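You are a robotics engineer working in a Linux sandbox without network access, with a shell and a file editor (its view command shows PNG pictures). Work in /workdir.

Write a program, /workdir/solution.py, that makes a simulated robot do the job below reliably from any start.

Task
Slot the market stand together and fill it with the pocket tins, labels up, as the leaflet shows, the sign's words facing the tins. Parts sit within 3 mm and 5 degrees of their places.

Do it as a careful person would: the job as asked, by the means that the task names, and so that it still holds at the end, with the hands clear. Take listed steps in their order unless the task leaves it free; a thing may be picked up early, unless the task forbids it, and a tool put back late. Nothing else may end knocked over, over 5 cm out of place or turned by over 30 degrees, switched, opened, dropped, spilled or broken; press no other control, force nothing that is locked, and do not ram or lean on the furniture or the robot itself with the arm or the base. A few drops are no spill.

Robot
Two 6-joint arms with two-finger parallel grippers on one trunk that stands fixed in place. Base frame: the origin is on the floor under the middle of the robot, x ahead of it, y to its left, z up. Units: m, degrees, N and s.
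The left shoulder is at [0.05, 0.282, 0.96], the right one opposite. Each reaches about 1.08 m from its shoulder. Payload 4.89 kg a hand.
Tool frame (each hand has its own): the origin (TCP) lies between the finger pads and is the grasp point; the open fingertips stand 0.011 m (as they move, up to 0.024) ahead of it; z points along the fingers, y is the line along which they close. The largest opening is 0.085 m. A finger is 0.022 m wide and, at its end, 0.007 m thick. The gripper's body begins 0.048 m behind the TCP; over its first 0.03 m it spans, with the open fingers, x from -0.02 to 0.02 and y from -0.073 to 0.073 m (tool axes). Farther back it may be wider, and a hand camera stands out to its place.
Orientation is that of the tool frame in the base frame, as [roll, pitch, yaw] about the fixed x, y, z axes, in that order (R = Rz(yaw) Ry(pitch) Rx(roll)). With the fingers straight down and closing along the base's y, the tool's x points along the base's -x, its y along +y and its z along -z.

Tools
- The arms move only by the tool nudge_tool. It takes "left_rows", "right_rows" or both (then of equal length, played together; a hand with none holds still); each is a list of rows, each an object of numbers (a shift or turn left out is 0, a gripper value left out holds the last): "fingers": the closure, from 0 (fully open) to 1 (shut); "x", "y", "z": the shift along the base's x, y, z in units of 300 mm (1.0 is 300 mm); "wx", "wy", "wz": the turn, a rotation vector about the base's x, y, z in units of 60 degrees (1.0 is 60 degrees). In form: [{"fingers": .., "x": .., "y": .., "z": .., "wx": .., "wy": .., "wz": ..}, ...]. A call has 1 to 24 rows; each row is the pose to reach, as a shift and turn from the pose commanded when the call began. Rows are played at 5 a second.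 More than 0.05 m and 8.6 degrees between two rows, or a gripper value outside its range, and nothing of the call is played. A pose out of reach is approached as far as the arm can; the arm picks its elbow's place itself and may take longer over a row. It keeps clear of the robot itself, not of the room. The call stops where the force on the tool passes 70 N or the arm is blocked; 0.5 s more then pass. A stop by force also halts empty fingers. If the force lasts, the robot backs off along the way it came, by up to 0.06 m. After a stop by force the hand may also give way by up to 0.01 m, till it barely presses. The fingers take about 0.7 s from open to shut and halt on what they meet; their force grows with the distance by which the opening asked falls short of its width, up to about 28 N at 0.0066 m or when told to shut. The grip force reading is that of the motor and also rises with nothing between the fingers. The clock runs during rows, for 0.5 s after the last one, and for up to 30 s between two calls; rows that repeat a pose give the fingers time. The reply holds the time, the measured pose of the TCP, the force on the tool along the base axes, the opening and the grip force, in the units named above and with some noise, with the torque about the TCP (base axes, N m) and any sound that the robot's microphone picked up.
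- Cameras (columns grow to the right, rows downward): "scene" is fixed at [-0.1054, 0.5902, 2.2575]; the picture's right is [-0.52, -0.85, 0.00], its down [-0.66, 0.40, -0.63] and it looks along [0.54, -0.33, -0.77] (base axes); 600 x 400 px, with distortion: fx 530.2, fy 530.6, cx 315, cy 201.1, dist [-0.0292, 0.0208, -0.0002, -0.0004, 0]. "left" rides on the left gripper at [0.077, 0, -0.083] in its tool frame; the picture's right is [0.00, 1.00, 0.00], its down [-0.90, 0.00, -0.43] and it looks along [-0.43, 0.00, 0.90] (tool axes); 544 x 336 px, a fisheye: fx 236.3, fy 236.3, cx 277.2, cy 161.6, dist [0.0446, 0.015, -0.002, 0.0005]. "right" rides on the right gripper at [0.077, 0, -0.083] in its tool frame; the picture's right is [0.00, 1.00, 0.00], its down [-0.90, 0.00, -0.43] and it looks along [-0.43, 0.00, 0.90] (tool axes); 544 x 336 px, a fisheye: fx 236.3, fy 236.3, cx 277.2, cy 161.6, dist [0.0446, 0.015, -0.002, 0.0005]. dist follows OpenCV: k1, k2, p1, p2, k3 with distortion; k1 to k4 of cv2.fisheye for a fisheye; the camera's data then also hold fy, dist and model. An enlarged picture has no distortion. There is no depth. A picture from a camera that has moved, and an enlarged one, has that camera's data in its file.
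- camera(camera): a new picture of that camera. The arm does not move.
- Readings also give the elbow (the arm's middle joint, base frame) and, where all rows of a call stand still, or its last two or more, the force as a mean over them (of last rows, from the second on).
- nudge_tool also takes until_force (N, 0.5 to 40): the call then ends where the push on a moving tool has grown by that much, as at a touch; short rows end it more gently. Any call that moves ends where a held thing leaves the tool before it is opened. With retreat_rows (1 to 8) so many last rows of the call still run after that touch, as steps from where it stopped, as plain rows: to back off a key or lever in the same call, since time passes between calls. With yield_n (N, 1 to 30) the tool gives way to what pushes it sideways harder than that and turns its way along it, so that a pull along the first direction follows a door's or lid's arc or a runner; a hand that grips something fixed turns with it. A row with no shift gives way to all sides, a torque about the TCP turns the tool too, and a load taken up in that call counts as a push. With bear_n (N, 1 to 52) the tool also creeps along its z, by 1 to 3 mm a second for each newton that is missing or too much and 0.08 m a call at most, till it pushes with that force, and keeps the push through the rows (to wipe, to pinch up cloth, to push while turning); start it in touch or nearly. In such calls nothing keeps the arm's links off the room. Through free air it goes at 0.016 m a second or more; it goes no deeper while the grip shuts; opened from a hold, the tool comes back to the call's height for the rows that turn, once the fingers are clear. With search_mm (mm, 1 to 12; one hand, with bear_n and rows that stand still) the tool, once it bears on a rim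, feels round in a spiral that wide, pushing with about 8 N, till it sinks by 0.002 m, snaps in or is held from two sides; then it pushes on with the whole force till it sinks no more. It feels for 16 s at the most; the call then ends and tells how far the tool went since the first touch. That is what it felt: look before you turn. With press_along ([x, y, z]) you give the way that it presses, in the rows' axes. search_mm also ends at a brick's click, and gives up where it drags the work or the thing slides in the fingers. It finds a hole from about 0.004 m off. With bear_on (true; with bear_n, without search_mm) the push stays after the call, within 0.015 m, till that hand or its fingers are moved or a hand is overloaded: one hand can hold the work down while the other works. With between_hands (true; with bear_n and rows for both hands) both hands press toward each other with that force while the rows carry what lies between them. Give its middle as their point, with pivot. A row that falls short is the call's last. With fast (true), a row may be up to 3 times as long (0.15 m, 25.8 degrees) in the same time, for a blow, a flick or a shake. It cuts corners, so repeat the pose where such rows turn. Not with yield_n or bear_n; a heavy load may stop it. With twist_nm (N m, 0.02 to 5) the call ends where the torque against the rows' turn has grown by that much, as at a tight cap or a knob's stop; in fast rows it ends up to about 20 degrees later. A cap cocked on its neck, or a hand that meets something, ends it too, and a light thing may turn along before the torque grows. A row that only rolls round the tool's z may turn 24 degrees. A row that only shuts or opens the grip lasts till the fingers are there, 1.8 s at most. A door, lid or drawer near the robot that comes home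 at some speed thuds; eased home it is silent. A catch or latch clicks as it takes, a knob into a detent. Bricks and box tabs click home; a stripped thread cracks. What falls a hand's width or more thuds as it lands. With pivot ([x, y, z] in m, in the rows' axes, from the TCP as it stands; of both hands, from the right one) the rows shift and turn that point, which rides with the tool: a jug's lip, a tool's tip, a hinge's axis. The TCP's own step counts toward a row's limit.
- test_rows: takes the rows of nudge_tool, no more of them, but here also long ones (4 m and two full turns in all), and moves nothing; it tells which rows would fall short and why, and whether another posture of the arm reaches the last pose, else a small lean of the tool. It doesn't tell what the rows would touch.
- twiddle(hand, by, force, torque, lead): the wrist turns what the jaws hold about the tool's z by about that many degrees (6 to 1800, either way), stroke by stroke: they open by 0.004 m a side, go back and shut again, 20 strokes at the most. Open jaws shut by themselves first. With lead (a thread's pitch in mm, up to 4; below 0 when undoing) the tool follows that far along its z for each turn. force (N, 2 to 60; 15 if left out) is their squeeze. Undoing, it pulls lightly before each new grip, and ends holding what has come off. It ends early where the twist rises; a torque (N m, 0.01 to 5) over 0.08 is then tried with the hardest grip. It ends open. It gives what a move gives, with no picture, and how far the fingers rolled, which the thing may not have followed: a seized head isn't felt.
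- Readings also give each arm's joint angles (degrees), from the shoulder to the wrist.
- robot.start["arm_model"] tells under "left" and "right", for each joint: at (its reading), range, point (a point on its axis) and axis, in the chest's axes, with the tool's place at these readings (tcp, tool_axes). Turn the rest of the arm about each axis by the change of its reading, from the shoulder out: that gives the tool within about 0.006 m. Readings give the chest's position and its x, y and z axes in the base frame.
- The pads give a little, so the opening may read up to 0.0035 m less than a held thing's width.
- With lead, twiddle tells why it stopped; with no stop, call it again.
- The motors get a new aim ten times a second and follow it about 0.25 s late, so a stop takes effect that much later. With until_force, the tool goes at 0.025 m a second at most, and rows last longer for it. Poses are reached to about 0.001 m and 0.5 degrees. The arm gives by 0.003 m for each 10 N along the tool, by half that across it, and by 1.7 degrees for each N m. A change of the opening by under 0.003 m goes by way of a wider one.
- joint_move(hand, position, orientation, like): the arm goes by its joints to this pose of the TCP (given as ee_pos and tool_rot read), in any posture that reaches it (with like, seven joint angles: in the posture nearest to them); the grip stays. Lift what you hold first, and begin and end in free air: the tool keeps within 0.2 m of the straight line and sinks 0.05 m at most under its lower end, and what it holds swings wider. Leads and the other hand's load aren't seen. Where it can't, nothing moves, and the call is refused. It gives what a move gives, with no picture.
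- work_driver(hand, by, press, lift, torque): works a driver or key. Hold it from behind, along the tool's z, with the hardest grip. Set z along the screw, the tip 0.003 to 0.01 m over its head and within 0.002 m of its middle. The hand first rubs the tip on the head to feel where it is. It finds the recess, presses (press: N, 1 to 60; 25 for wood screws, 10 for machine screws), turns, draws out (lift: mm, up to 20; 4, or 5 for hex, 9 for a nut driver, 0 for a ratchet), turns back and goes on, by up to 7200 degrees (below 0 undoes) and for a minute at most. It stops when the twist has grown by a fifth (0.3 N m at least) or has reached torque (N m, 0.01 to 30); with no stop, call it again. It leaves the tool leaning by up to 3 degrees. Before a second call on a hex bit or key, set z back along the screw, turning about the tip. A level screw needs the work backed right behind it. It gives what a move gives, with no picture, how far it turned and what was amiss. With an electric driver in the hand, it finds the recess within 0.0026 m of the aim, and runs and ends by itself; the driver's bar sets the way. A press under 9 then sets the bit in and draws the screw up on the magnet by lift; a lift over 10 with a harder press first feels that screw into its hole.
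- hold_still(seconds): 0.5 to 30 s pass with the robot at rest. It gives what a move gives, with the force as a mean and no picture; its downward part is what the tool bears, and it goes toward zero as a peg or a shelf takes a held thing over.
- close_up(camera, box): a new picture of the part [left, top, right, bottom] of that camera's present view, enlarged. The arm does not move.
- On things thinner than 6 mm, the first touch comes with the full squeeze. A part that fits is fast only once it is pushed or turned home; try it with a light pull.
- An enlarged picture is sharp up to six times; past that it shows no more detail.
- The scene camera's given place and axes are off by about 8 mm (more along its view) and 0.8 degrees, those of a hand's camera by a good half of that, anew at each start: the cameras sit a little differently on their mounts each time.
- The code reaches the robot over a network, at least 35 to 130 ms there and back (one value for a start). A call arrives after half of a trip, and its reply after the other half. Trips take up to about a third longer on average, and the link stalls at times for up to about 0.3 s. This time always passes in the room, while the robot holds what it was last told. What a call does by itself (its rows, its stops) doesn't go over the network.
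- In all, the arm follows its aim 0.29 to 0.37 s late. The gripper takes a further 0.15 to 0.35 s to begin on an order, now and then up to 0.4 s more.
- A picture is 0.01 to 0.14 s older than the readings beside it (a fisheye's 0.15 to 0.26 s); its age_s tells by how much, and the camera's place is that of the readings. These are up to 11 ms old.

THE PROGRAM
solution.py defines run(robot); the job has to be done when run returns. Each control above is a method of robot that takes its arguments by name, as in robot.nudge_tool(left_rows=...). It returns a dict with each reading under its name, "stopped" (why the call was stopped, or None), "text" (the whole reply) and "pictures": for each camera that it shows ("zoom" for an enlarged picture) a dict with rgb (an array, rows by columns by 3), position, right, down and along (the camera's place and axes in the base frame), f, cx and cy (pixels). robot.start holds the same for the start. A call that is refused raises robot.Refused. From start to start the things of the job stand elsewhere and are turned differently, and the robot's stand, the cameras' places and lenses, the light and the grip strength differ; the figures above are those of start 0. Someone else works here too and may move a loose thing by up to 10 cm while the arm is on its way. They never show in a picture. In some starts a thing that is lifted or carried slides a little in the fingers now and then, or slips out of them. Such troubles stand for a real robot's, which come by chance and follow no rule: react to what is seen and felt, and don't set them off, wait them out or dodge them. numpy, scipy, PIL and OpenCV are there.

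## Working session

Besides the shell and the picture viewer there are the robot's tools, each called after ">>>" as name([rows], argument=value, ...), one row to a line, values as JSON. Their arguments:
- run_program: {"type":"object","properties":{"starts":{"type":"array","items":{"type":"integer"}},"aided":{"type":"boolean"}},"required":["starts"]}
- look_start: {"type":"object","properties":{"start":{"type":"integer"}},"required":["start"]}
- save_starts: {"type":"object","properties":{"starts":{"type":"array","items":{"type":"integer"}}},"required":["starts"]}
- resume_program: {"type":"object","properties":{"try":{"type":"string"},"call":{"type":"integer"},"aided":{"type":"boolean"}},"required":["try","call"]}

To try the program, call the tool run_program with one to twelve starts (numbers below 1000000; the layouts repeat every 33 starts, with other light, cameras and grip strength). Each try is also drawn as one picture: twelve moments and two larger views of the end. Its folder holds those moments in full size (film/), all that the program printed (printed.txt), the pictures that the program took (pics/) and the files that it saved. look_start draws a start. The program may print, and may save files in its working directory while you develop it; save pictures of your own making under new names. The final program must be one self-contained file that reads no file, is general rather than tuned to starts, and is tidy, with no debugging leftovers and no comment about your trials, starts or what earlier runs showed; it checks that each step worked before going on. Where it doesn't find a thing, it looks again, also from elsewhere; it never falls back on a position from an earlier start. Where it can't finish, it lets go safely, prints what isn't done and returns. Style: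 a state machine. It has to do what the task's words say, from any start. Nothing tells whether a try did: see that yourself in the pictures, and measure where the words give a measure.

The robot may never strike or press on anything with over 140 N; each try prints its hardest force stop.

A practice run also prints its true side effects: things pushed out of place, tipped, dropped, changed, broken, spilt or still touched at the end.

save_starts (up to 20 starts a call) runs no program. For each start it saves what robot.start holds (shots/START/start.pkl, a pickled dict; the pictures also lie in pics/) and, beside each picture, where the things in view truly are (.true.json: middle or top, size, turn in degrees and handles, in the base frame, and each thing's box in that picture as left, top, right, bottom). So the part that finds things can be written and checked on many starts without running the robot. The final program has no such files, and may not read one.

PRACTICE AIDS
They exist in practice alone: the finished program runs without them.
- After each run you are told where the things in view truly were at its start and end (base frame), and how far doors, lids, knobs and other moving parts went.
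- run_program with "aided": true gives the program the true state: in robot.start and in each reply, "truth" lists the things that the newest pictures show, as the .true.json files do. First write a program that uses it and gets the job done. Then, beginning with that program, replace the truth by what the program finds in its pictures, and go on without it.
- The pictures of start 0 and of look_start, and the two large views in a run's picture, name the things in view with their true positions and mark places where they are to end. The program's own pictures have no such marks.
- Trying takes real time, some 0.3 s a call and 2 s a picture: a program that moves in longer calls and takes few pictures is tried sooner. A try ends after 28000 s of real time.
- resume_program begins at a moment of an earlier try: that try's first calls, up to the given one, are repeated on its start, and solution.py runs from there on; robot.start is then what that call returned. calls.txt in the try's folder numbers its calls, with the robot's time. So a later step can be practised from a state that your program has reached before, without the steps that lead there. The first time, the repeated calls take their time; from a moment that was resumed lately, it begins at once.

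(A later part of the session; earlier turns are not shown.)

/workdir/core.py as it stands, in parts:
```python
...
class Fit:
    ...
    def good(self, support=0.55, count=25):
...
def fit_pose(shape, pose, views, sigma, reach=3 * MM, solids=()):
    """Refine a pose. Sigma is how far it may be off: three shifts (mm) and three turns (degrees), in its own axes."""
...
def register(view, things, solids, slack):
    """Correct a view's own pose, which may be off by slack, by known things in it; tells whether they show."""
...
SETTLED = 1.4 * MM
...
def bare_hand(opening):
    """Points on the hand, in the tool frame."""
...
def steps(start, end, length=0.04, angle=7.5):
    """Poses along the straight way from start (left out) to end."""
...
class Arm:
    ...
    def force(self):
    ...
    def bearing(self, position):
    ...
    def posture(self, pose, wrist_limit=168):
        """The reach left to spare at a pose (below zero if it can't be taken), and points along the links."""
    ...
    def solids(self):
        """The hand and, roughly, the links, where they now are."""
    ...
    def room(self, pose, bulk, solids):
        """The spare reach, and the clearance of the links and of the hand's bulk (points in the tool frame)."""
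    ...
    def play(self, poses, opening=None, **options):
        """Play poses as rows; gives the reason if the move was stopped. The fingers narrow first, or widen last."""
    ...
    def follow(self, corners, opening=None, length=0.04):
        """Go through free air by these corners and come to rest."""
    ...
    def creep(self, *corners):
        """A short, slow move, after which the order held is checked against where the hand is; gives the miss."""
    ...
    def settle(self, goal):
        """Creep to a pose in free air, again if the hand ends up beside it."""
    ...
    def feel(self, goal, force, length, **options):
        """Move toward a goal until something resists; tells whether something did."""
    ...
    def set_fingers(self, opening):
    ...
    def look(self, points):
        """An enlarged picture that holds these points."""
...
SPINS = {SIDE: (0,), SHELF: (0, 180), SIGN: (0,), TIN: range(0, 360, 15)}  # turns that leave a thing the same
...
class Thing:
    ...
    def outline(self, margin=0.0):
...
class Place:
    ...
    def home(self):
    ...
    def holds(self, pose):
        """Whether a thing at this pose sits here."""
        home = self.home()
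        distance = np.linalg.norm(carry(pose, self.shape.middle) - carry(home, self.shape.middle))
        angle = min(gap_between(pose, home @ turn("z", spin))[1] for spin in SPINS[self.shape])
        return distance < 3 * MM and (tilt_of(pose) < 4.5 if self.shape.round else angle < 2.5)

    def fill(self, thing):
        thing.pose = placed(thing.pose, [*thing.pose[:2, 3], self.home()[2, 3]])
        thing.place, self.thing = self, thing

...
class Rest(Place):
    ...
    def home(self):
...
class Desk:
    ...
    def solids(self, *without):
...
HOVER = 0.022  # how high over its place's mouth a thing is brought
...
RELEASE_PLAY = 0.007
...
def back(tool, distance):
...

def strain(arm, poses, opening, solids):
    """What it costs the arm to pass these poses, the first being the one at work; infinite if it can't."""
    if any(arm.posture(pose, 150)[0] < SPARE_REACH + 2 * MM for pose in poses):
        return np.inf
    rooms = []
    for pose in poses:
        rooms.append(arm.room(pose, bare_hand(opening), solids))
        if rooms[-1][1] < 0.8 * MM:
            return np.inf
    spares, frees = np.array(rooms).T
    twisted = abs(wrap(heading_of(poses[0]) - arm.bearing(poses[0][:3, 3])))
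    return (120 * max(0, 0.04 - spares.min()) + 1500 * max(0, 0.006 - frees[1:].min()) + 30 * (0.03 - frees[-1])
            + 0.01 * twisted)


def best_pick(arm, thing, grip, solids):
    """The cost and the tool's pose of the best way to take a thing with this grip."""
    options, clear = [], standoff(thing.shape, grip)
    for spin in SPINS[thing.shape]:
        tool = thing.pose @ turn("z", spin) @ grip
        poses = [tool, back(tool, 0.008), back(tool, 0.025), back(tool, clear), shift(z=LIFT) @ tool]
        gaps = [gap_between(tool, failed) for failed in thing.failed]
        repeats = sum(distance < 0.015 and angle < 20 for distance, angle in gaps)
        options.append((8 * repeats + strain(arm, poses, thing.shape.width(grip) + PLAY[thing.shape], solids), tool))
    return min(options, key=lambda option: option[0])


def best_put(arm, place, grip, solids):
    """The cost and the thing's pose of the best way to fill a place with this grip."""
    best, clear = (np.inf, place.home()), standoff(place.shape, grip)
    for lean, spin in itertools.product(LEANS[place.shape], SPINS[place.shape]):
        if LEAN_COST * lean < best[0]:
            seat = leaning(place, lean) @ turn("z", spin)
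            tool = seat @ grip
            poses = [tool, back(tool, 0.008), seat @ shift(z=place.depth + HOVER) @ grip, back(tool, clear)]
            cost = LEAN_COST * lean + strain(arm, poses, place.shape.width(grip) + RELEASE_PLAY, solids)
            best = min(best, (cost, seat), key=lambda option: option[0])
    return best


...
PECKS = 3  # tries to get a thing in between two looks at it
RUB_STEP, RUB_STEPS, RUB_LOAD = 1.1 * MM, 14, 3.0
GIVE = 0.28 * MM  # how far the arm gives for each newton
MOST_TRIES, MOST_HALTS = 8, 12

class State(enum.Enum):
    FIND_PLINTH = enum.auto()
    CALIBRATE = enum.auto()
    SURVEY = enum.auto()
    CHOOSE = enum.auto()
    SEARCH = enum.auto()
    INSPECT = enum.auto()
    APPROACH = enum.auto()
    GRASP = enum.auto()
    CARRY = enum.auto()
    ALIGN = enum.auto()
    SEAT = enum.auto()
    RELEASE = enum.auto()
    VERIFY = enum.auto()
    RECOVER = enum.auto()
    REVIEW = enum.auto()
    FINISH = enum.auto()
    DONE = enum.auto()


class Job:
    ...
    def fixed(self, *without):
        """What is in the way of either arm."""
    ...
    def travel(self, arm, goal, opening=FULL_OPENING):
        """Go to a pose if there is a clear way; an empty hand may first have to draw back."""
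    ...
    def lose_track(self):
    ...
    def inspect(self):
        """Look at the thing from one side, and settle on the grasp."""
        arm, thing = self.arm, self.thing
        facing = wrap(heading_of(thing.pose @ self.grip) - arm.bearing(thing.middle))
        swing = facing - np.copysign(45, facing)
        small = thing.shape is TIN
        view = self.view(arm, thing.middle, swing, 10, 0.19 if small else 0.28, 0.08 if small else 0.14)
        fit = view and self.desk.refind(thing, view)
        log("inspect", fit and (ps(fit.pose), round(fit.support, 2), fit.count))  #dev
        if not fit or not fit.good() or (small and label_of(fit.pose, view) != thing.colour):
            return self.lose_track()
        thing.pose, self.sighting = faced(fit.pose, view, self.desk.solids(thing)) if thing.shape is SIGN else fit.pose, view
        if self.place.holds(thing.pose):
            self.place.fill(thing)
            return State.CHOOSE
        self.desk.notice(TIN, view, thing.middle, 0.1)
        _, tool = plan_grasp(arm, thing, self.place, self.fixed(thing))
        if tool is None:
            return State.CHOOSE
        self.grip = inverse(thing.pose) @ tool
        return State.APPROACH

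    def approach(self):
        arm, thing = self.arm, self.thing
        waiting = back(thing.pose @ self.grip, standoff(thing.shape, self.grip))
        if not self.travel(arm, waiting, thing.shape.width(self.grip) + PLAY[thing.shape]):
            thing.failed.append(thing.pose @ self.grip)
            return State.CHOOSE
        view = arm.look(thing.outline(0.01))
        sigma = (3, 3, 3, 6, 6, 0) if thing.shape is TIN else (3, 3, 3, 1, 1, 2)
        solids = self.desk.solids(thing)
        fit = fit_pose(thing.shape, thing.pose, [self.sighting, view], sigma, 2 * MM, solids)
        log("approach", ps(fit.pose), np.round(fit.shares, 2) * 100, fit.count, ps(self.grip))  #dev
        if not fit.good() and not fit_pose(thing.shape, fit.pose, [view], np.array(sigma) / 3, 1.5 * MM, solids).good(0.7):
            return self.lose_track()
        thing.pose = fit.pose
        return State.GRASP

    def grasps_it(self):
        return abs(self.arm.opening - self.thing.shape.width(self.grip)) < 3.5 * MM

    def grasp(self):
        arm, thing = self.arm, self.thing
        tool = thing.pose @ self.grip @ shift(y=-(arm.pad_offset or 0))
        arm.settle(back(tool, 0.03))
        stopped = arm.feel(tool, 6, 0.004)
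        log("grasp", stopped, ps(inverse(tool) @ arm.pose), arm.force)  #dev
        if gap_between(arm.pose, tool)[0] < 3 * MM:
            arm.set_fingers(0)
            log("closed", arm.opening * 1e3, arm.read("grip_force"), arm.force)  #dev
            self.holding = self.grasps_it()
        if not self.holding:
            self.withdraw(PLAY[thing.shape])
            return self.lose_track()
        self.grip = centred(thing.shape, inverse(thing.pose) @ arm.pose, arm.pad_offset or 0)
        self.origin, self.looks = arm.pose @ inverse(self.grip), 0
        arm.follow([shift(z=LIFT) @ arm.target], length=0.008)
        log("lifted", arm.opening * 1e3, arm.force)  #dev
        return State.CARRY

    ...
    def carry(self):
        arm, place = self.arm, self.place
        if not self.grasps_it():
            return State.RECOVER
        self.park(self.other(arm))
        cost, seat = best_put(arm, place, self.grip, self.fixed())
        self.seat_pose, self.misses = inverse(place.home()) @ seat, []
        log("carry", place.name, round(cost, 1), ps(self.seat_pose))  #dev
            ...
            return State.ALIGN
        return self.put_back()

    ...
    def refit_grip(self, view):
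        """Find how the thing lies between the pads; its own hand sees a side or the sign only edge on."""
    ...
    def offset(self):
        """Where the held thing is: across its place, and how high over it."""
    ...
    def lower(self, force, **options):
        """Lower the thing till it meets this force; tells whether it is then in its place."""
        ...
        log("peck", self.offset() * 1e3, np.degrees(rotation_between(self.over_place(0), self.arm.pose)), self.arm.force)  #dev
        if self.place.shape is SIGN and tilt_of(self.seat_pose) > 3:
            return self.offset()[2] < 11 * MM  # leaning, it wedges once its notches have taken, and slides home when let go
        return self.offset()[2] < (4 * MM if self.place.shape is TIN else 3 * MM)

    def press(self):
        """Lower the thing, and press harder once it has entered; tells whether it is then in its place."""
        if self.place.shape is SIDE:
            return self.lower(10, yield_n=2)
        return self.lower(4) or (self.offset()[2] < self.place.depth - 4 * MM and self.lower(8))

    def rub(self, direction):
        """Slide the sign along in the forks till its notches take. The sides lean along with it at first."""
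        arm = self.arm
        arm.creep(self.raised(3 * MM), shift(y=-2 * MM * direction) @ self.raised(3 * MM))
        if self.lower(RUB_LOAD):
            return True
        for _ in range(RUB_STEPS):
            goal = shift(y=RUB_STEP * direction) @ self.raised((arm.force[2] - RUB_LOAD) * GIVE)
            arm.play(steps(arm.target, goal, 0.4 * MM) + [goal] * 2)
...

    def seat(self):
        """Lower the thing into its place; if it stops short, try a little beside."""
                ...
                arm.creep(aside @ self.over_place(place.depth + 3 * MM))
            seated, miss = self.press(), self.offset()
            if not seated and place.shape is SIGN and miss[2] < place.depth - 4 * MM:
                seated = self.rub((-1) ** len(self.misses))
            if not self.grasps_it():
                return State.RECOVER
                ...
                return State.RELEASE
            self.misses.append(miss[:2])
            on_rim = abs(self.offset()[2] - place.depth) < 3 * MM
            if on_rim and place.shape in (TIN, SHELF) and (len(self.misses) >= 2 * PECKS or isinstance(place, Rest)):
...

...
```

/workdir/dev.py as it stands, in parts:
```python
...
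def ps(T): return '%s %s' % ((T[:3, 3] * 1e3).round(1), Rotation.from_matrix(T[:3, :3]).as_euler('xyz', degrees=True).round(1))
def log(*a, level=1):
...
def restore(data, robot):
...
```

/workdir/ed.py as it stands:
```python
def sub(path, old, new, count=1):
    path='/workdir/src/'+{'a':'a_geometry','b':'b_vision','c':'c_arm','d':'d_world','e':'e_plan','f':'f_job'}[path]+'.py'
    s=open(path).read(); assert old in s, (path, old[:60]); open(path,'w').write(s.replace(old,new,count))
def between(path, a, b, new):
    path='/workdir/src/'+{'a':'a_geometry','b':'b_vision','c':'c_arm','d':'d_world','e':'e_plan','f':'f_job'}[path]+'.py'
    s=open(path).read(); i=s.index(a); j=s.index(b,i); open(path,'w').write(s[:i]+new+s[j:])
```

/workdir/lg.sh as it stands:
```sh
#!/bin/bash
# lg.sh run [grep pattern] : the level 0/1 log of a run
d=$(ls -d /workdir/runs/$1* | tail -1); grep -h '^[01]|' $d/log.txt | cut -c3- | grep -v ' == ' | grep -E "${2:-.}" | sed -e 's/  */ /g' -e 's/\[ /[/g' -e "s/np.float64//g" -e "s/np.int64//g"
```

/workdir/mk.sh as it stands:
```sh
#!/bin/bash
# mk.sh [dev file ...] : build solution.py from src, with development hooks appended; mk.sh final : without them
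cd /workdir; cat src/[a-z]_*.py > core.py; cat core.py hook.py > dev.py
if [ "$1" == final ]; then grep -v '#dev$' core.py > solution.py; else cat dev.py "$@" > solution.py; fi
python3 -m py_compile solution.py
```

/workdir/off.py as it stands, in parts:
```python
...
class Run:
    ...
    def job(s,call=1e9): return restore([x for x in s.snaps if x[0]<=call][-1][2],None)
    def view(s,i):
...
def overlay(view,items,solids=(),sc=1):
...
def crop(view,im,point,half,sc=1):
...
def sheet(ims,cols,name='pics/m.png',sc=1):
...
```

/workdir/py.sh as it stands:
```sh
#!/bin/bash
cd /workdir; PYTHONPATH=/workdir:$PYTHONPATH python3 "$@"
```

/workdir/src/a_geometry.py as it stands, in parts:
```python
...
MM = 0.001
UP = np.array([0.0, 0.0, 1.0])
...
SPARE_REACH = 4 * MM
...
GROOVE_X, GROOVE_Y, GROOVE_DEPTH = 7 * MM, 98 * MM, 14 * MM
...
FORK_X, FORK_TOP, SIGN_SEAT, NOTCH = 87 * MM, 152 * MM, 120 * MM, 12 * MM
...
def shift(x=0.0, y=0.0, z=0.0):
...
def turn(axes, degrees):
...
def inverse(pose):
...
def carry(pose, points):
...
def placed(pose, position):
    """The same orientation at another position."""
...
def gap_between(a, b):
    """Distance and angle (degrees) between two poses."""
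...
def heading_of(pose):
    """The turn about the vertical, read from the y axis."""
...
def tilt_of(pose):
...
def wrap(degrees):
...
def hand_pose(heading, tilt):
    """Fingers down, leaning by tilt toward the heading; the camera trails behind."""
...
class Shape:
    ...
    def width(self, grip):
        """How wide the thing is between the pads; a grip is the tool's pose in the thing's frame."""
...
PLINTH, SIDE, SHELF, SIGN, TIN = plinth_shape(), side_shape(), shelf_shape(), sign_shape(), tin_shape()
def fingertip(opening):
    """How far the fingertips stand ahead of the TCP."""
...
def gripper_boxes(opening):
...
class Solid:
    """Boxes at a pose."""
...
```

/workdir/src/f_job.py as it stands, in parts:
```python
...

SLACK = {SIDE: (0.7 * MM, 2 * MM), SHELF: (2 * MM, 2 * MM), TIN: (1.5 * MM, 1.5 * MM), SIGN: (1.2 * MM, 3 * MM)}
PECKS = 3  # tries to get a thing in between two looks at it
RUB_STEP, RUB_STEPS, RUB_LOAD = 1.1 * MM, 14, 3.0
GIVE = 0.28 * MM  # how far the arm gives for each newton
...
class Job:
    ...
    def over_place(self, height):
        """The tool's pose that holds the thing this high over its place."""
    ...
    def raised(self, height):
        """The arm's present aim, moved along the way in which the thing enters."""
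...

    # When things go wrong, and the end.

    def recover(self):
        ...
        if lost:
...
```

```bash
cd /workdir && cat > _e.py <<'E'
from ed import *
sub('d','''        distance = np.linalg.norm(carry(pose, self.shape.middle) - carry(home, self.shape.middle))
        angle = min(gap_between(pose, home @ turn("z", spin))[1] for spin in SPINS[self.shape])
        return distance < 3 * MM and (tilt_of(pose) < 4.5 if self.shape.round else angle < 2.5)
''','''        x, y, z = carry(pose, self.shape.middle) - carry(home, self.shape.middle)
        angle = min(gap_between(pose, home @ turn("z", spin))[1] for spin in SPINS[self.shape])
        return np.hypot(x, y) < 4.5 * MM and abs(z) < 3 * MM and (tilt_of(pose) < 4.5 if self.shape.round else angle < 2.5)

    def forks_hold(self, pose):
        """Whether this is the sign's place, and both ends of a sign at this pose are well down in the forks."""
        _, y, z = carry(inverse(self.home()) @ pose, [(-GROOVE_Y, 0, 0.02), (GROOVE_Y, 0, 0.02)]).T
        return self.shape is SIGN and np.abs(y).max() < 8 * MM and np.abs(z - 0.02).max() < FORK_TOP - SIGN_SEAT - 8 * MM
''')
between('e','def strain(','def best_pick','''def strain(arm, poses, opening, solids, margin=0.8 * MM):
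    """What it costs the arm to pass these poses, the first being the one at work; infinite if it can't."""
    if any(arm.posture(pose, 150)[0] < SPARE_REACH + 2 * MM for pose in poses):
        return np.inf
    rooms = []
    for pose in poses:
        rooms.append(arm.room(pose, bare_hand(opening), solids))
        if rooms[-1][1] < margin:
            return np.inf
    spares, frees = np.array(rooms).T
    twisted = abs(wrap(heading_of(poses[0]) - arm.bearing(poses[0][:3, 3])))
    tight = max(0, 0.006 - frees[1:].min()) + max(0, 0.8 * MM - frees[0])
    return 120 * max(0, 0.04 - spares.min()) + 1500 * tight + 30 * (0.03 - frees[-1]) + 0.01 * twisted


''')
sub('e','def best_put(arm, place, grip, solids):','def best_put(arm, place, grip, solids, margin=0.8 * MM):')
sub('e','place.shape.width(grip) + RELEASE_PLAY, solids)','place.shape.width(grip) + RELEASE_PLAY, solids, margin)')
sub('f','cost, seat = best_put(arm, place, self.grip, self.fixed())','cost, seat = best_put(arm, place, self.grip, self.fixed(), -2.5 * MM)')
sub('f','''        if gap_between(arm.pose, tool)[0] < 3 * MM:
            arm.set_fingers(0)
''','''        miss = gap_between(arm.pose, tool)[0]
        if not stopped and miss > SETTLED:
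            arm.settle(tool)
        if not stopped or miss < 3 * MM:
            arm.set_fingers(0)
''')
sub('f','RUB_STEP, RUB_STEPS, RUB_LOAD = 1.1 * MM, 14, 3.0\nGIVE = 0.28 * MM  # how far the arm gives for each newton\n',
 'STROKES = np.array([9, -9, 11, -11]) * MM  # the sides lean along with the sign before it slides on them\n')
sub('f','''    VERIFY = enum.auto()
''','''    VERIFY = enum.auto()
    PRESS_HOME = enum.auto()
''')
between('f','        if self.place.shape is SIGN and tilt_of(self.seat_pose) > 3:','    def seat(self):','''        return self.offset()[2] < (4 * MM if self.place.shape is TIN else 3 * MM)

    def insert(self):
        """Lower the thing, harder once it has entered; tells whether it is then far enough in to be let go."""
        arm, thing, place = self.arm, self.thing, self.place
        if thing.shape is SIDE:
            return self.lower(10, yield_n=2)
        if thing.shape is not SIGN or isinstance(place, Rest):
            return self.lower(4) or (self.offset()[2] < place.depth - 4 * MM and self.lower(8))
        self.lower(4)
        if place.forks_hold(arm.pose @ inverse(self.grip)) and self.grasps_it():
            thing.pose = arm.pose @ inverse(self.grip)
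            self.refit_grip(arm.look(thing.outline(0.03)))  # an end that meets a prong swivels up unfelt
        return place.forks_hold(arm.pose @ inverse(self.grip))

''')
sub('f','''            seated, miss = self.press(), self.offset()
            if not seated and place.shape is SIGN and miss[2] < place.depth - 4 * MM:
                seated = self.rub((-1) ** len(self.misses))
''','''            seated = self.insert()
''')
sub('f','''            self.misses.append(miss[:2])
''','''            self.misses.append(self.offset()[:2])
''')
sub('f','''                place.fill(thing)
                return State.CHOOSE
        if not fit.good(0.5):
            return self.lose_track()
        thing.pose = pose
        return State.CHOOSE
''','''                place.fill(thing)
                return State.CHOOSE
            if fit.good(0.65) and place.forks_hold(pose) and place.tries < MOST_TRIES:
                thing.pose = pose
                return State.PRESS_HOME
        if not fit.good(0.5):
            return self.lose_track()
        thing.pose = pose
        return State.CHOOSE

    def press_home(self):
        """Bear on the sign's top edge with the shut fingers, and slide it to and fro till its notches take the sides."""
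        arm, sign, place = self.arm, self.thing, self.place
        place.tries += 1
        top, seated = (carry(pose, (0, 0, SIGN.spans[2][1])) for pose in (sign.pose, place.home()))
        hands = [hand_pose(heading_of(self.desk.plinth.pose), tilt) for tilt in range(0, 40, 5)]
        tools = [back(placed(hand, top), fingertip(0)) for hand in hands]
        tool = next((tool for tool in tools if arm.posture(shift(z=0.02) @ tool)[0] > 0.025), tools[-1])
        if not self.travel(arm, shift(z=0.02) @ tool, 0):
            return State.CHOOSE
        arm.feel(shift(z=-NOTCH) @ tool, 2, 1.5 * MM)
        for stroke in [*STROKES, 0]:
            aside, height = (carry(arm.pose, (0, 0, fingertip(0))) - seated)[1:]
            log("  stroke", aside * 1e3, height * 1e3, arm.force)  #dev
            goal = shift(y=(stroke if height > 2 * MM else 0) - aside) @ arm.target
            arm.play(steps(arm.target, goal, 1.1 * MM) + [goal], bear_n=3, press_along=(-UP).tolist())
            if height <= 2 * MM:
                break
        arm.follow([shift(z=0.04) @ arm.target], length=0.015)
        return State.VERIFY
''')
E
python3 _e.py && cat > exp4.py <<'E'

_init = Job.__init__
def _new(self, robot):
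    _init(self, robot); self.desk.places = [p for p in self.desk.places if p.shape is not TIN]
Job.__init__ = _new
_seat = Job.seat
def _off(job):
    if job.place.shape is SIGN and not job.misses:
        job.arm.settle(shift(y=(2.5 if int(job.arm.desk[0, 3] * 1e4) % 2 else -2.5) * MM) @ job.arm.target)
    return _seat(job)
Job.seat = _off
E
./mk.sh exp4.py
```

```text
(no output)
```

>>> run_program(starts=[114,116,119,123])

```text
start 114: the program ran to its end; ended at 369 s after 160 calls; force stops 0; side effects: none; picture: runs/022_start114/film.png
truly, at the start (base frame, m): stand plinth middle [0.888, -0.048, 0.751], turned -90.0 degrees; stepped side middle [0.887, -0.418, 0.825], turned -90.0 degrees; stepped side middle [0.887, -0.47, 0.825], turned -90.0 degrees; tin shelf middle [0.867, 0.357, 0.762], turned 8.0 degrees; calendula pocket tin middle [0.79, -0.229, 0.758], turned -51.0 degrees; calendula pocket tin middle [0.719, -0.165, 0.749], turned 175.0 degrees; calendula pocket tin middle [0.87, -0.284, 0.758], turned -152.0 degrees; tin shelf middle [0.878, 0.28, 0.762], turned 8.0 degrees; comfrey pocket tin middle [0.712, -0.263, 0.749], turned -109.0 degrees; comfrey pocket tin middle [0.883, -0.36, 0.758], turned 47.0 degrees; comfrey pocket tin middle [0.72, -0.349, 0.749], turned 106.0 degrees; tin shelf middle [0.89, 0.203, 0.762], turned 8.0 degrees; lavender pocket tin middle [0.718, -0.05, 0.749], turned 132.0 degrees; lavender pocket tin middle [0.783, -0.31, 0.758], turned -93.0 degrees; lavender pocket tin middle [0.963, -0.36, 0.758], turned -176.0 degrees; green sign middle [0.9, 0.134, 0.78], turned 8.0 degrees
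truly, at the end (base frame, m): stand plinth middle [0.888, -0.048, 0.751], turned -90.0 degrees; stepped side middle [0.896, 0.05, 0.824], turned -90.0 degrees; stepped side middle [0.895, -0.146, 0.824], turned -90.0 degrees; tin shelf middle [0.824, -0.049, 0.787], turned -90.0 degrees; calendula pocket tin middle [0.79, -0.229, 0.758], turned -51.0 degrees; calendula pocket tin middle [0.719, -0.165, 0.749], turned 175.0 degrees; calendula pocket tin middle [0.87, -0.284, 0.758], turned -152.0 degrees; tin shelf middle [0.882, -0.049, 0.817], turned -90.0 degrees; comfrey pocket tin middle [0.712, -0.263, 0.749], turned -109.0 degrees; comfrey pocket tin middle [0.883, -0.36, 0.758], turned 47.0 degrees; comfrey pocket tin middle [0.72, -0.349, 0.749], turned 106.0 degrees; tin shelf middle [0.941, -0.048, 0.847], turned 90.0 degrees; lavender pocket tin middle [0.718, -0.05, 0.749], turned 132.0 degrees; lavender pocket tin middle [0.783, -0.31, 0.758], turned -93.0 degrees; lavender pocket tin middle [0.963, -0.36, 0.758], turned -176.0 degrees; green sign middle [0.983, -0.048, 0.899], turned -90.0 degrees
The stand is assembled and filled.
160 369s cpu 61 s

start 116: the program ran to its end; ended at 499 s after 209 calls; force stops 0; side effects: none; picture: runs/022_start116/film.png
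truly, at the start (base frame, m): stand plinth middle [0.665, -0.52, 0.751], turned -135.0 degrees; stepped side middle [0.402, -0.781, 0.825], turned -135.0 degrees; stepped side middle [0.366, -0.818, 0.825], turned -135.0 degrees; tin shelf middle [0.928, -0.21, 0.762], turned -42.0 degrees; calendula pocket tin middle [0.483, -0.695, 0.758], turned -135.0 degrees; calendula pocket tin middle [0.293, -0.625, 0.749], turned 165.0 degrees; calendula pocket tin middle [0.465, -0.576, 0.758], turned 30.0 degrees; tin shelf middle [0.876, -0.268, 0.762], turned -42.0 degrees; comfrey pocket tin middle [0.487, -0.441, 0.749], turned -72.0 degrees; comfrey pocket tin middle [0.356, -0.564, 0.749], turned 101.0 degrees; comfrey pocket tin middle [0.383, -0.686, 0.758], turned -61.0 degrees; tin shelf middle [0.824, -0.326, 0.762], turned -42.0 degrees; lavender pocket tin middle [0.525, -0.653, 0.758], turned 65.0 degrees; lavender pocket tin middle [0.594, -0.363, 0.749], turned -122.0 degrees; lavender pocket tin middle [0.497, -0.794, 0.758], turned 139.0 degrees; green sign middle [0.778, -0.379, 0.78], turned -42.0 degrees
truly, at the end (base frame, m): stand plinth middle [0.665, -0.52, 0.751], turned -135.0 degrees; stepped side middle [0.739, -0.456, 0.824], turned -135.0 degrees; stepped side middle [0.601, -0.595, 0.824], turned -135.0 degrees; tin shelf middle [0.62, -0.476, 0.787], turned 45.0 degrees; calendula pocket tin middle [0.483, -0.695, 0.758], turned -135.0 degrees; calendula pocket tin middle [0.293, -0.625, 0.749], turned 165.0 degrees; calendula pocket tin middle [0.465, -0.576, 0.758], turned 30.0 degrees; tin shelf middle [0.661, -0.517, 0.817], turned 45.0 degrees; comfrey pocket tin middle [0.487, -0.441, 0.749], turned -72.0 degrees; comfrey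 pocket tin middle [0.356, -0.564, 0.749], turned 101.0 degrees; comfrey pocket tin middle [0.383, -0.686, 0.758], turned -61.0 degrees; tin shelf middle [0.702, -0.557, 0.847], turned 45.0 degrees; lavender pocket tin middle [0.525, -0.653, 0.758], turned 65.0 degrees; lavender pocket tin middle [0.594, -0.363, 0.749], turned -122.0 degrees; lavender pocket tin middle [0.497, -0.794, 0.758], turned 139.0 degrees; green sign middle [0.731, -0.588, 0.899], turned -135.0 degrees
The stand is assembled and filled.
209 499s cpu 61 s

start 119: the program ran to its end; ended at 573 s after 236 calls; force stops 0; side effects: none; picture: runs/022_start119/film.png
truly, at the start (base frame, m): stand plinth middle [0.838, -0.048, 0.751], turned -90.0 degrees; stepped side middle [0.837, -0.418, 0.825], turned -90.0 degrees; stepped side middle [0.837, -0.47, 0.825], turned -90.0 degrees; tin shelf middle [0.82, 0.348, 0.762], turned 3.0 degrees; calendula pocket tin middle [0.833, -0.3, 0.758], turned -90.0 degrees; calendula pocket tin middle [0.649, -0.329, 0.749], turned 176.0 degrees; calendula pocket tin middle [0.913, -0.24, 0.758], turned -16.0 degrees; tin shelf middle [0.825, 0.27, 0.762], turned 3.0 degrees; comfrey pocket tin middle [0.658, 0.029, 0.749], turned 117.0 degrees; comfrey pocket tin middle [0.648, -0.162, 0.749], turned 179.0 degrees; comfrey pocket tin middle [0.913, -0.3, 0.758], turned 84.0 degrees; tin shelf middle [0.829, 0.192, 0.762], turned 3.0 degrees; lavender pocket tin middle [0.817, -0.218, 0.758], turned 61.0 degrees; lavender pocket tin middle [0.653, -0.235, 0.749], turned -135.0 degrees; lavender pocket tin middle [0.742, -0.322, 0.758], turned 121.0 degrees; green sign middle [0.832, 0.122, 0.78], turned 3.0 degrees
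truly, at the end (base frame, m): stand plinth middle [0.838, -0.048, 0.751], turned -90.0 degrees; stepped side middle [0.846, 0.05, 0.824], turned -90.0 degrees; stepped side middle [0.846, -0.146, 0.824], turned -90.0 degrees; tin shelf middle [0.774, -0.048, 0.788], turned -90.0 degrees; calendula pocket tin middle [0.833, -0.3, 0.758], turned -90.0 degrees; calendula pocket tin middle [0.649, -0.329, 0.749], turned 176.0 degrees; calendula pocket tin middle [0.913, -0.24, 0.758], turned -16.0 degrees; tin shelf middle [0.832, -0.048, 0.818], turned -90.0 degrees; comfrey pocket tin middle [0.658, 0.029, 0.749], turned 117.0 degrees; comfrey pocket tin middle [0.648, -0.162, 0.749], turned 179.0 degrees; comfrey pocket tin middle [0.913, -0.3, 0.758], turned 84.0 degrees; tin shelf middle [0.89, -0.048, 0.848], turned -90.0 degrees; lavender pocket tin middle [0.817, -0.218, 0.758], turned 61.0 degrees; lavender pocket tin middle [0.653, -0.235, 0.749], turned -135.0 degrees; lavender pocket tin middle [0.742, -0.322, 0.758], turned 121.0 degrees; green sign middle [0.932, -0.054, 0.911], turned -90.0 degrees
Not done: sign
236 573s cpu 67 s

start 123: the program ran to its end; ended at 385 s after 176 calls; force stops 0; side effects: none; picture: runs/022_start123/film.png
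truly, at the start (base frame, m): stand plinth middle [0.888, 0.002, 0.751], turned -90.0 degrees; stepped side middle [0.887, -0.368, 0.825], turned -90.0 degrees; stepped side middle [0.887, -0.42, 0.825], turned -90.0 degrees; tin shelf middle [0.854, 0.4, 0.762], turned 6.0 degrees; calendula pocket tin middle [0.883, -0.25, 0.758], turned -90.0 degrees; calendula pocket tin middle [0.702, -0.374, 0.749], turned 78.0 degrees; calendula pocket tin middle [0.963, -0.19, 0.758], turned -16.0 degrees; tin shelf middle [0.862, 0.323, 0.762], turned 6.0 degrees; comfrey pocket tin middle [0.85, -0.179, 0.758], turned -89.0 degrees; comfrey pocket tin middle [0.805, -0.27, 0.758], turned 50.0 degrees; comfrey pocket tin middle [0.963, -0.25, 0.758], turned 84.0 degrees; tin shelf middle [0.871, 0.245, 0.762], turned 6.0 degrees; lavender pocket tin middle [0.741, -0.216, 0.756], turned 90.0 degrees; lavender pocket tin middle [0.693, -0.142, 0.749], turned -51.0 degrees; lavender pocket tin middle [0.963, -0.31, 0.758], turned -176.0 degrees; green sign middle [0.879, 0.176, 0.78], turned 6.0 degrees
truly, at the end (base frame, m): stand plinth middle [0.888, 0.002, 0.751], turned -90.0 degrees; stepped side middle [0.895, 0.1, 0.824], turned -90.0 degrees; stepped side middle [0.895, -0.097, 0.824], turned -90.0 degrees; tin shelf middle [0.824, 0.002, 0.787], turned -90.0 degrees; calendula pocket tin middle [0.883, -0.25, 0.758], turned -90.0 degrees; calendula pocket tin middle [0.702, -0.374, 0.749], turned 78.0 degrees; calendula pocket tin middle [0.963, -0.19, 0.758], turned -16.0 degrees; tin shelf middle [0.882, 0.001, 0.817], turned -90.0 degrees; comfrey pocket tin middle [0.85, -0.179, 0.758], turned -89.0 degrees; comfrey pocket tin middle [0.805, -0.27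, 0.758], turned 50.0 degrees; comfrey pocket tin middle [0.963, -0.25, 0.758], turned 84.0 degrees; tin shelf middle [0.94, 0.001, 0.847], turned -90.0 degrees; lavender pocket tin middle [0.74, -0.216, 0.756], turned 90.0 degrees; lavender pocket tin middle [0.693, -0.142, 0.749], turned -51.0 degrees; lavender pocket tin middle [0.963, -0.31, 0.758], turned -176.0 degrees; green sign middle [0.982, 0.002, 0.899], turned -90.0 degrees
The stand is assembled and filled.
176 384s cpu 59 s
```

```bash
cd /workdir && for r in 114 116 119 123; do echo "# $r"; ./lg.sh 022_start$r | awk '/carry sign/{p=1} p' | grep -E "peck|in hand|stroke|verify" | cut -c1-100 | head -23; done
```

```text
# 114
142 330s in hand [-0.9 -0.2 0.4] [0.1 0. -0.2] [94. 78.] 247
146 344s peck [-0.5 2. 9.3] [-0.4 0.1 -0.1] [-2. 0.6 -0.6]
149 346s in hand [0.1 0.1 0.1] [-0. 0. 0.] [87. 90.] 248
155 359s verify [-1.4 0.4 -0.4] [0.3 0.3 -0.1] [89. 88.] 289
# 116
134 308s in hand [-0.5 0.1 0.1] [-0. -0.2 0.1] [94. 95.] 243
137 315s peck [0.5 1.5 30.4] [0.5 0.3 -0.5] [-1.3 -0.4 -1.4]
140 321s peck [-0.4 -0.3 18. ] [0.1 0.1 -0.1] [-0.6 -0.5 0.3]
143 323s in hand [-0. 0.2 0.1] [-0.1 0.8 -0. ] [100. 94.] 221
149 337s verify [-0.6 1.7 10.5] [1.1 5.7 -0.7] [96. 87.] 338
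151 344s stroke -5.7087977939635675 9.774599143223984 [0.1 -0.6 0.3]
152 348s stroke 8.603180923490177 10.774635368498458 [1.3 -2.2 4.2]
153 352s stroke -8.284152477966005 10.074635368498535 [0.2 0.9 3.5]
154 357s stroke 9.5934337721489 10.974635368498548 [0.1 -1.6 2.7]
155 362s stroke -10.022590614222777 10.074418014920678 [-0.2 0.5 0. ]
160 368s verify [0.1 1.1 10.5] [0.1 5.3 -0.9] [81. 88.] 414
162 375s stroke -6.445028998130806 9.774454240470936 [0. -0.3 1.1]
163 379s stroke 9.140870742458057 10.574418014920623 [0.9 -2.8 2.3]
164 383s stroke -8.029813373287993 10.174562917011631 [0.1 0.7 2.1]
165 388s stroke 10.159868504185178 10.874454240471037 [-0.8 -3.6 3.3]
166 393s stroke -10.787579715213711 9.974562917011653 [-0.9 0.8 3.1]
171 400s verify [-0.7 1.6 10.5] [1. 5.4 -0.7] [83. 89.] 423
173 406s stroke -5.66767977717774 9.674345563433745 [0.6 -0.4 0.4]
174 410s stroke 8.786169138203155 10.774309337717863 [0. -1.8 3.2]
175 414s stroke -8.242615199428773 10.174454240471004 [-0.5 1.2 2.9]
176 419s stroke 9.351753215483567 10.774309337717863 [0.1 -2.4 3.5]
177 424s stroke -10.193263220844953 9.674345563433745 [-0. 1.3 -0.9]
182 430s verify [-0.4 1.9 10. ] [2.2 5.3 -0.7] [83. 90.] 426
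# 119
141 323s in hand [0.1 -0.1 -0.7] [-0. 0.2 -0.1] [87. 88.] 233
145 333s peck [0.6 -1.4 11.5] [-0.2 0.2 0.3] [-0. 0.2 1.9]
148 335s in hand [0.4 -0.1 0.1] [-0. 0. -0.] [59. 89.] 207
154 351s verify [1.9 -0. 11.8] [0.2 0.2 0.2] [84. 93.] 279
156 358s stroke -2.2016096734535924 13.81285895995729 [-0.8 -0.2 0.3]
157 361s stroke 9.595470640994641 12.436757987202729 [0. -0.7 2.1]
158 366s stroke -8.539982457240397 11.212947874179951 [-1. 2.2 3.8]
159 370s stroke 9.151755931512985 10.61282932185298 [-1.6 -0.9 2.6]
160 375s stroke -8.038889956192282 10.912947874179984 [-1.1 2. 3.4]
165 382s verify [2.1 -0.1 11.3] [-0.2 0.3 0.1] [89. 90.] 423
167 388s stroke -2.5972303495710434 14.141517825230238 [-0.2 0.6 -0.1]
168 391s stroke 9.500395492014698 11.36523880644133 [-0.1 -0.5 1.9]
169 395s stroke -8.1340748289457 11.365327938253012 [-2.8 1.4 2.8]
170 400s stroke 9.897639280029205 10.465238806441318 [-2. -1.8 3.8]
171 405s stroke -9.833017511636832 11.341607065429276 [-2.4 2.9 2.8]
176 411s verify [4. 0.1 12. ] [-0.1 0.5 0.4] [83. 91.] 410
178 418s stroke -3.688969440178847 13.565209095807246 [1.3 -0.2 1.1]
179 421s stroke 8.707433017936845 10.488989534415655 [-1.3 -2. 3.8]
180 426s stroke -7.425849765330129 10.765238806441396 [-2.2 1.9 4. ]
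181 430s stroke 9.063825230857681 10.26523880644134 [-2.2 -1.6 1.5]
182 435s stroke -9.126374081866595 10.765238806441396 [-3.2 2.3 2.2]
187 442s verify [4.2 -0.2 12.3] [0. 0.6 0.5] [79. 93.] 398
189 448s stroke -4.877217794526519 13.489019208830054 [0.8 1.1 0.5]
# 123
157 348s in hand [-1.1 -0. -1.4] [-0.1 0.2 -0.1] [91. 91.] 239
162 360s peck [0.2 1.3 6.8] [-0.4 0. 0.1] [-0.3 0.2 -0.3]
165 361s in hand [0.3 0. 0.2] [0. 0.1 -0. ] [86. 91.] 215
171 375s verify [-0.3 0.5 -0. ] [0.2 0.2 0.5] [90. 90.] 315
```

```bash
cd /workdir && ./lg.sh 022_start116 | awk '/ sign cost/{p=1} p' | grep -E "cost|carry|support|peck|verify" | cut -c1-110 | sed -n '1,6p;13,40p'; cat > _v.py <<'E'
from off import *
R=Run('022_start116'); print([i for i in R.files if 140<i<162])
ims=[R.view(i).rgb[::-1,::-1] for i in R.files if 140<i<162]
sheet([ims[k] for k in (0,1,3,5)],2,sc=0.9)
E
./py.sh _v.py
```

```text
120 275s sign cost 2.0 ('right', '[-20.4 180. -12.9] [-0.2 0.1 3.4]', '[0. 0. 30.] [180. 0. 180.]')
129 294s carry sign 1.2 [0. 0. 0.] [0. 0. 0.]
132 303s support [0.7 0.3 -0. ] [0. 0. -0.] [62.] 39
132 303s support [0.6 -0. -0. ] [0. 0. -0.] [54.] 20
137 315s peck [0.5 1.5 30.4] [0.5 0.3 -0.5] [-1.3 -0.4 -1.4]
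140 321s peck [-0.4 -0.3 18. ] [0.1 0.1 -0.1] [-0.6 -0.5 0.3]
[141, 143, 146, 149, 158, 160]
```

View /workdir/pics/m.png

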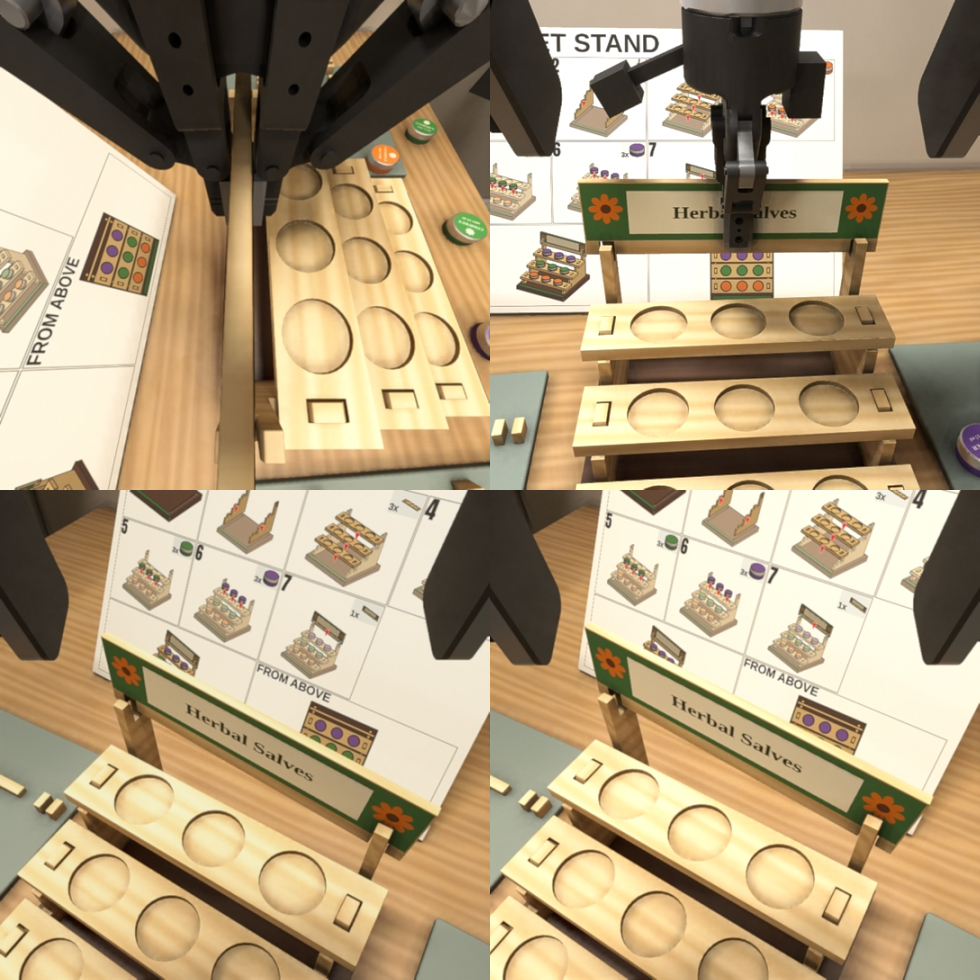

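```bash
cd /workdir && cat > _v.py <<'E'
from off import *
R=Run('022_start116'); print([i for i in R.files if 128<i<200])
ims=[]
for i,pt in ((132,(.087,.098,.135)),(134,(.087,.098,.135)),(141,(.087,.098,.135)),(143,(.087,.098,.135)),(146,(.087,.098,.135)),(149,(.087,.098,.135)),(160,(.087,.098,.135)),(149,(.087,-.098,.135))):
    v=R.view(i); j=R.job(i+1 if i<144 else i)
    sides=[t for t in j.desk.things if t.shape is SIDE]
    im=overlay(v,[(SIDE,t.pose) for t in sides],sc=3) if i in(132,141,146) else cv2.resize(v.rgb,None,fx=3,fy=3,interpolation=cv2.INTER_CUBIC)[::-1,::-1]
    ims.append(crop(v,im,pt,140,3))
sheet(ims,4)
E
./py.sh _v.py
```

```text
[132, 134, 141, 143, 146, 149, 158, 160, 169, 171, 180, 182, 191, 193]
```

View /workdir/pics/m.png

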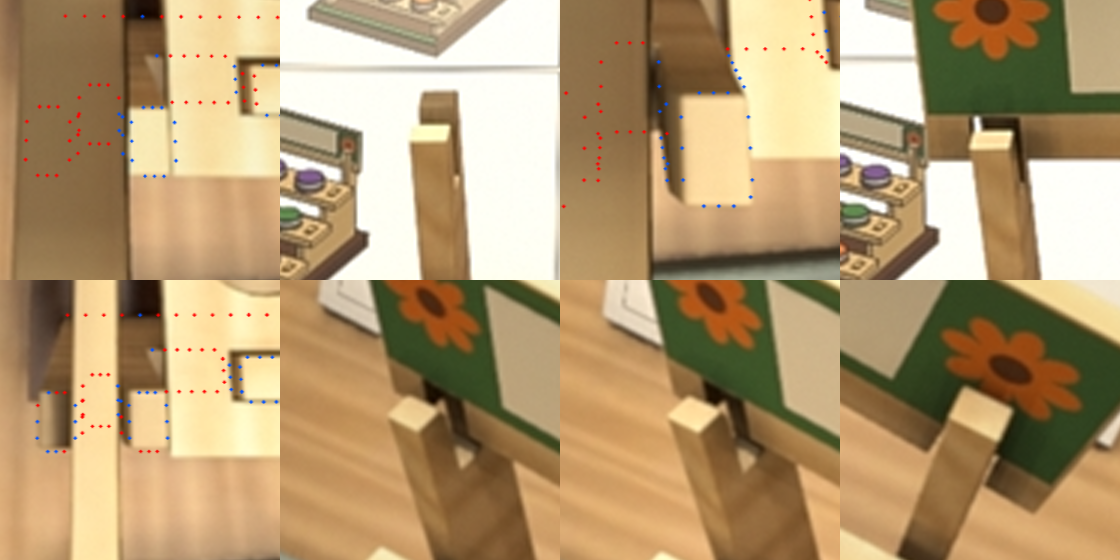

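```bash
cd /workdir && cat > _v.py <<'E'
from off import *
for d in sorted(glob.glob('runs/02[12]_*')):
    R=Run(d[5:]); 
    for k,(c,st,_) in enumerate(R.snaps):
        if st!='ALIGN': continue
        j=restore(R.snaps[k][2],None)
        if j.place.shape is not SIGN: continue
        e=R.snaps[k+1][0]; zs=[i for i in R.files if c<i<=e]; j2=restore(R.snaps[k+1][2],None)
        if len(zs)<2: continue
        a,b=R.view(zs[0]),R.view(zs[1]); b.blockers=[Solid(gripper_boxes(.006),a.tool)]
        j2.thing.pose=a.tool@inverse(j2.grip)
        register(b,j2.desk.stand,j2.desk.solids(),.02); register(b,[x.thing for x in j2.place.below],j2.desk.solids(),.002)
        f=fit_pose(SIGN,j2.thing.pose,[a,b],(3,3,3,3,4,2),2*MM,j2.desk.solids(j2.thing))
        sup=[fit_pose(SIDE,x.thing.pose,[a,b],(2,2,1,1,.3,.3),2*MM,j2.desk.solids(x.thing)) for x in j2.place.below]
        eye=carry(inverse(j2.thing.pose),b.camera[:3,3])
        print(d[5:],j.arm.name,'view az %.0f'%np.degrees(np.arctan2(eye[0],-eye[1])),ps(inverse(j2.thing.pose)@f.pose),'pad %.1f'%(j2.arm.pad_offset*1e3),'forks dx',np.array([(carry(s.pose,(.087,0,.15))-carry(x.thing.pose,(.087,0,.15)))[0]*1e3 for s,x in zip(sup,j2.place.below)]),'x',np.array([carry(x.thing.pose,(.087,0,.15))[0]*1e3 for x in j2.place.below]))
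        break
E
./py.sh _v.py
```

```text
021_start112 left view az 10 [-0.1 -0.3  0.2] [ 0.1 -0.1 -0.2] pad 1.5 forks dx [0. 0.] x [95.  94.7]
021_start113 right view az -6 [ 0.   0.3 -0.1] [0.1 0.1 0.3] pad -1.2 forks dx [-0.1  0. ] x [94.  94.1]
021_start114 left view az 10 [-0.3 -0.1  0.4] [-0.1 -0.1 -0. ] pad 0.0 forks dx [-0.1 -0. ] x [93.4 95.1]
021_start115 left view az 9 [ 0.1 -1.2  0.7] [ 0.3 -0.4 -0.7] pad -0.4 forks dx [0.  0.1] x [94.4 94.4]
021_start116 right view az -6 [ 0.  -0.5  0.1] [-0.6  0.1  0.2] pad -1.2 forks dx [-0.1  0.1] x [93.9 94.1]
021_start117 left view az 10 [-0.1  0.9 -0.6] [-0.1  0.3  0.5] pad 0.4 forks dx [-0.3 -1. ] x [93.7 93.9]
021_start118 left view az 13 [ 0.8 -0.7  0.6] [ 0.1 -0.1 -0.5] pad 0.3 forks dx [-0.   0.3] x [94.8 93.5]
021_start119 left view az 10 [ 0.1 -0.6  0.3] [ 0.1 -0.2 -0.3] pad 0.2 forks dx [0. 0.] x [93.6 94.2]
021_start120 left view az 9 [-0.1 -0.1 -0. ] [ 0. -0. -0.] pad -0.1 forks dx [-0.  -0.2] x [93.9 94.2]
021_start121 left view az 11 [ 0.1 -0.8  0.6] [ 0.  -0.2 -0.4] pad 0.2 forks dx [-0.  -0.1] x [94.6 92.8]
021_start122 left view az 9 [-0.3 -0.1  0.1] [ 0.2 -0.1 -0.1] pad 1.6 forks dx [0.  0.2] x [94.9 95.1]
021_start123 left view az -23 [-0.2 -0.6  0.2] [-0.2 -0.  -0.3] pad -0.1 forks dx [] x []
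022_start114 left view az 11 [ 0.1 -0.1  0.3] [ 0.2  0.1 -0.1] pad 0.4 forks dx [-0.  -0.1] x [94.5 95.5]
022_start116 right view az -5 [-0.  -0.1  0. ] [-0.3  0.1  0.2] pad -0.9 forks dx [-0.2  0.7] x [94.1 93.9]
022_start119 left view az 10 [-0.  -0.8  0.6] [ 0.  -0.3 -0.4] pad 0.5 forks dx [-0.   0.1] x [94.  94.2]
022_start123 left view az 11 [ 0.1 -0.3  0.3] [ 0.  -0.1 -0.1] pad 0.2 forks dx [0. 0.] x [93.8 93.3]
```

```bash
cd /workdir && cp src/f_job.py /tmp/f_job_presshome.py && cat > _e.py <<'E'
from ed import *
between('d','''
    def forks_hold(self, pose):''','''
    def fill(self''','')
sub('f','STROKES = np.array([9, -9, 11, -11]) * MM  # the sides lean along with the sign before it slides on them\n',
 'RUB_STEP, RUB_STEPS, RUB_LOAD = 1.1 * MM, 16, 3.0\nGIVE = 0.28 * MM  # how far the arm gives for each newton\n')
sub('f','SIGN: (1.2 * MM, 3 * MM)}','SIGN: (1.2 * MM, 30 * MM)}')
sub('f','''    PRESS_HOME = enum.auto()
''','')
sub('f','''            if fit.good(0.65) and place.forks_hold(pose) and place.tries < MOST_TRIES:
                thing.pose = pose
                return State.PRESS_HOME
''','')
between('f','''
    def press_home(self):''','''
    # When things go wrong''','')
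between('f','    def insert(self):','    def seat(self):','''    def insert(self):
        """Lower the thing, harder once it has entered; tells whether it is then in its place."""
        if self.thing.shape is SIDE:
            return self.lower(10, yield_n=2)
        if self.thing.shape is SIGN and not isinstance(self.place, Rest):
            return self.insert_sign((-1) ** len(self.misses))
        return self.lower(4) or (self.offset()[2] < self.place.depth - 4 * MM and self.lower(8))

    def insert_sign(self, direction):
        """Stand the sign in the forks a little to one side, and slide it along till its notches take the sides.

        The sides lean along with it at first. A leaning sign wedges higher up, and slides home when it is let go.
        """
        arm, sign = self.arm, self.thing
        gate = max(NOTCH, 29.5 * MM - 1.4 * MM / np.tan(np.radians(tilt_of(self.seat_pose) + 0.1)))
        taken = gate - NOTCH / 2
        arm.creep(shift(y=-2.5 * MM * direction) @ arm.target)
        self.lower(4)
        if gate + 3 * MM < self.offset()[2] < self.place.depth - 2.5 * MM:
            self.lower(7)
        for _ in range(RUB_STEPS):
            if not taken < self.offset()[2] < gate + 3 * MM or abs(arm.force[1]) > 2 * RUB_LOAD:
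                break
            goal = shift(y=RUB_STEP * direction) @ self.raised((arm.force[2] - RUB_LOAD) * GIVE)
            arm.play(steps(arm.target, goal, 0.4 * MM) + [goal] * 2)
            log("  rub", self.offset() * 1e3, arm.force)  #dev
            if arm.force[2] < RUB_LOAD / 3 or abs(arm.force[1]) > 2 * RUB_LOAD:
                self.lower(4)
        if self.offset()[2] > taken or not self.grasps_it():
            return False
        sign.pose = arm.pose @ inverse(self.grip)
        self.refit_grip(arm.look(sign.outline(0.03)))  # an end that is held up swivels the sign unfelt
        ends = carry(inverse(self.place.home()) @ sign.pose, [(-GROOVE_Y, 0, 0), (GROOVE_Y, 0, 0)])
        log("ends", ends[:, 2] * 1e3, "gate %.1f" % (gate * 1e3))  #dev
        return ends[:, 2].max() < taken + 1.5 * MM

''')
E
python3 _e.py && cat > exp4.py <<'E'

_init = Job.__init__
def _new(self, robot):
    _init(self, robot); self.desk.places = [p for p in self.desk.places if p.shape is not TIN]
Job.__init__ = _new
_release = Job.release
def _again(job):
    if job.place.shape is SIGN and not isinstance(job.place, Rest) and getattr(job, 'again', 0) < 2:
        job.again = getattr(job, 'again', 0) + 1
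        log('carry sign again'); job.misses, job.looks = [], 1
        job.arm.creep(job.over_place(job.offset()[2])); job.arm.follow([job.over_place(job.place.depth + HOVER)], length=0.006)
        return State.ALIGN
    return _release(job)
Job.release = _again
E
./mk.sh exp4.py
```

```text
(no output)
```

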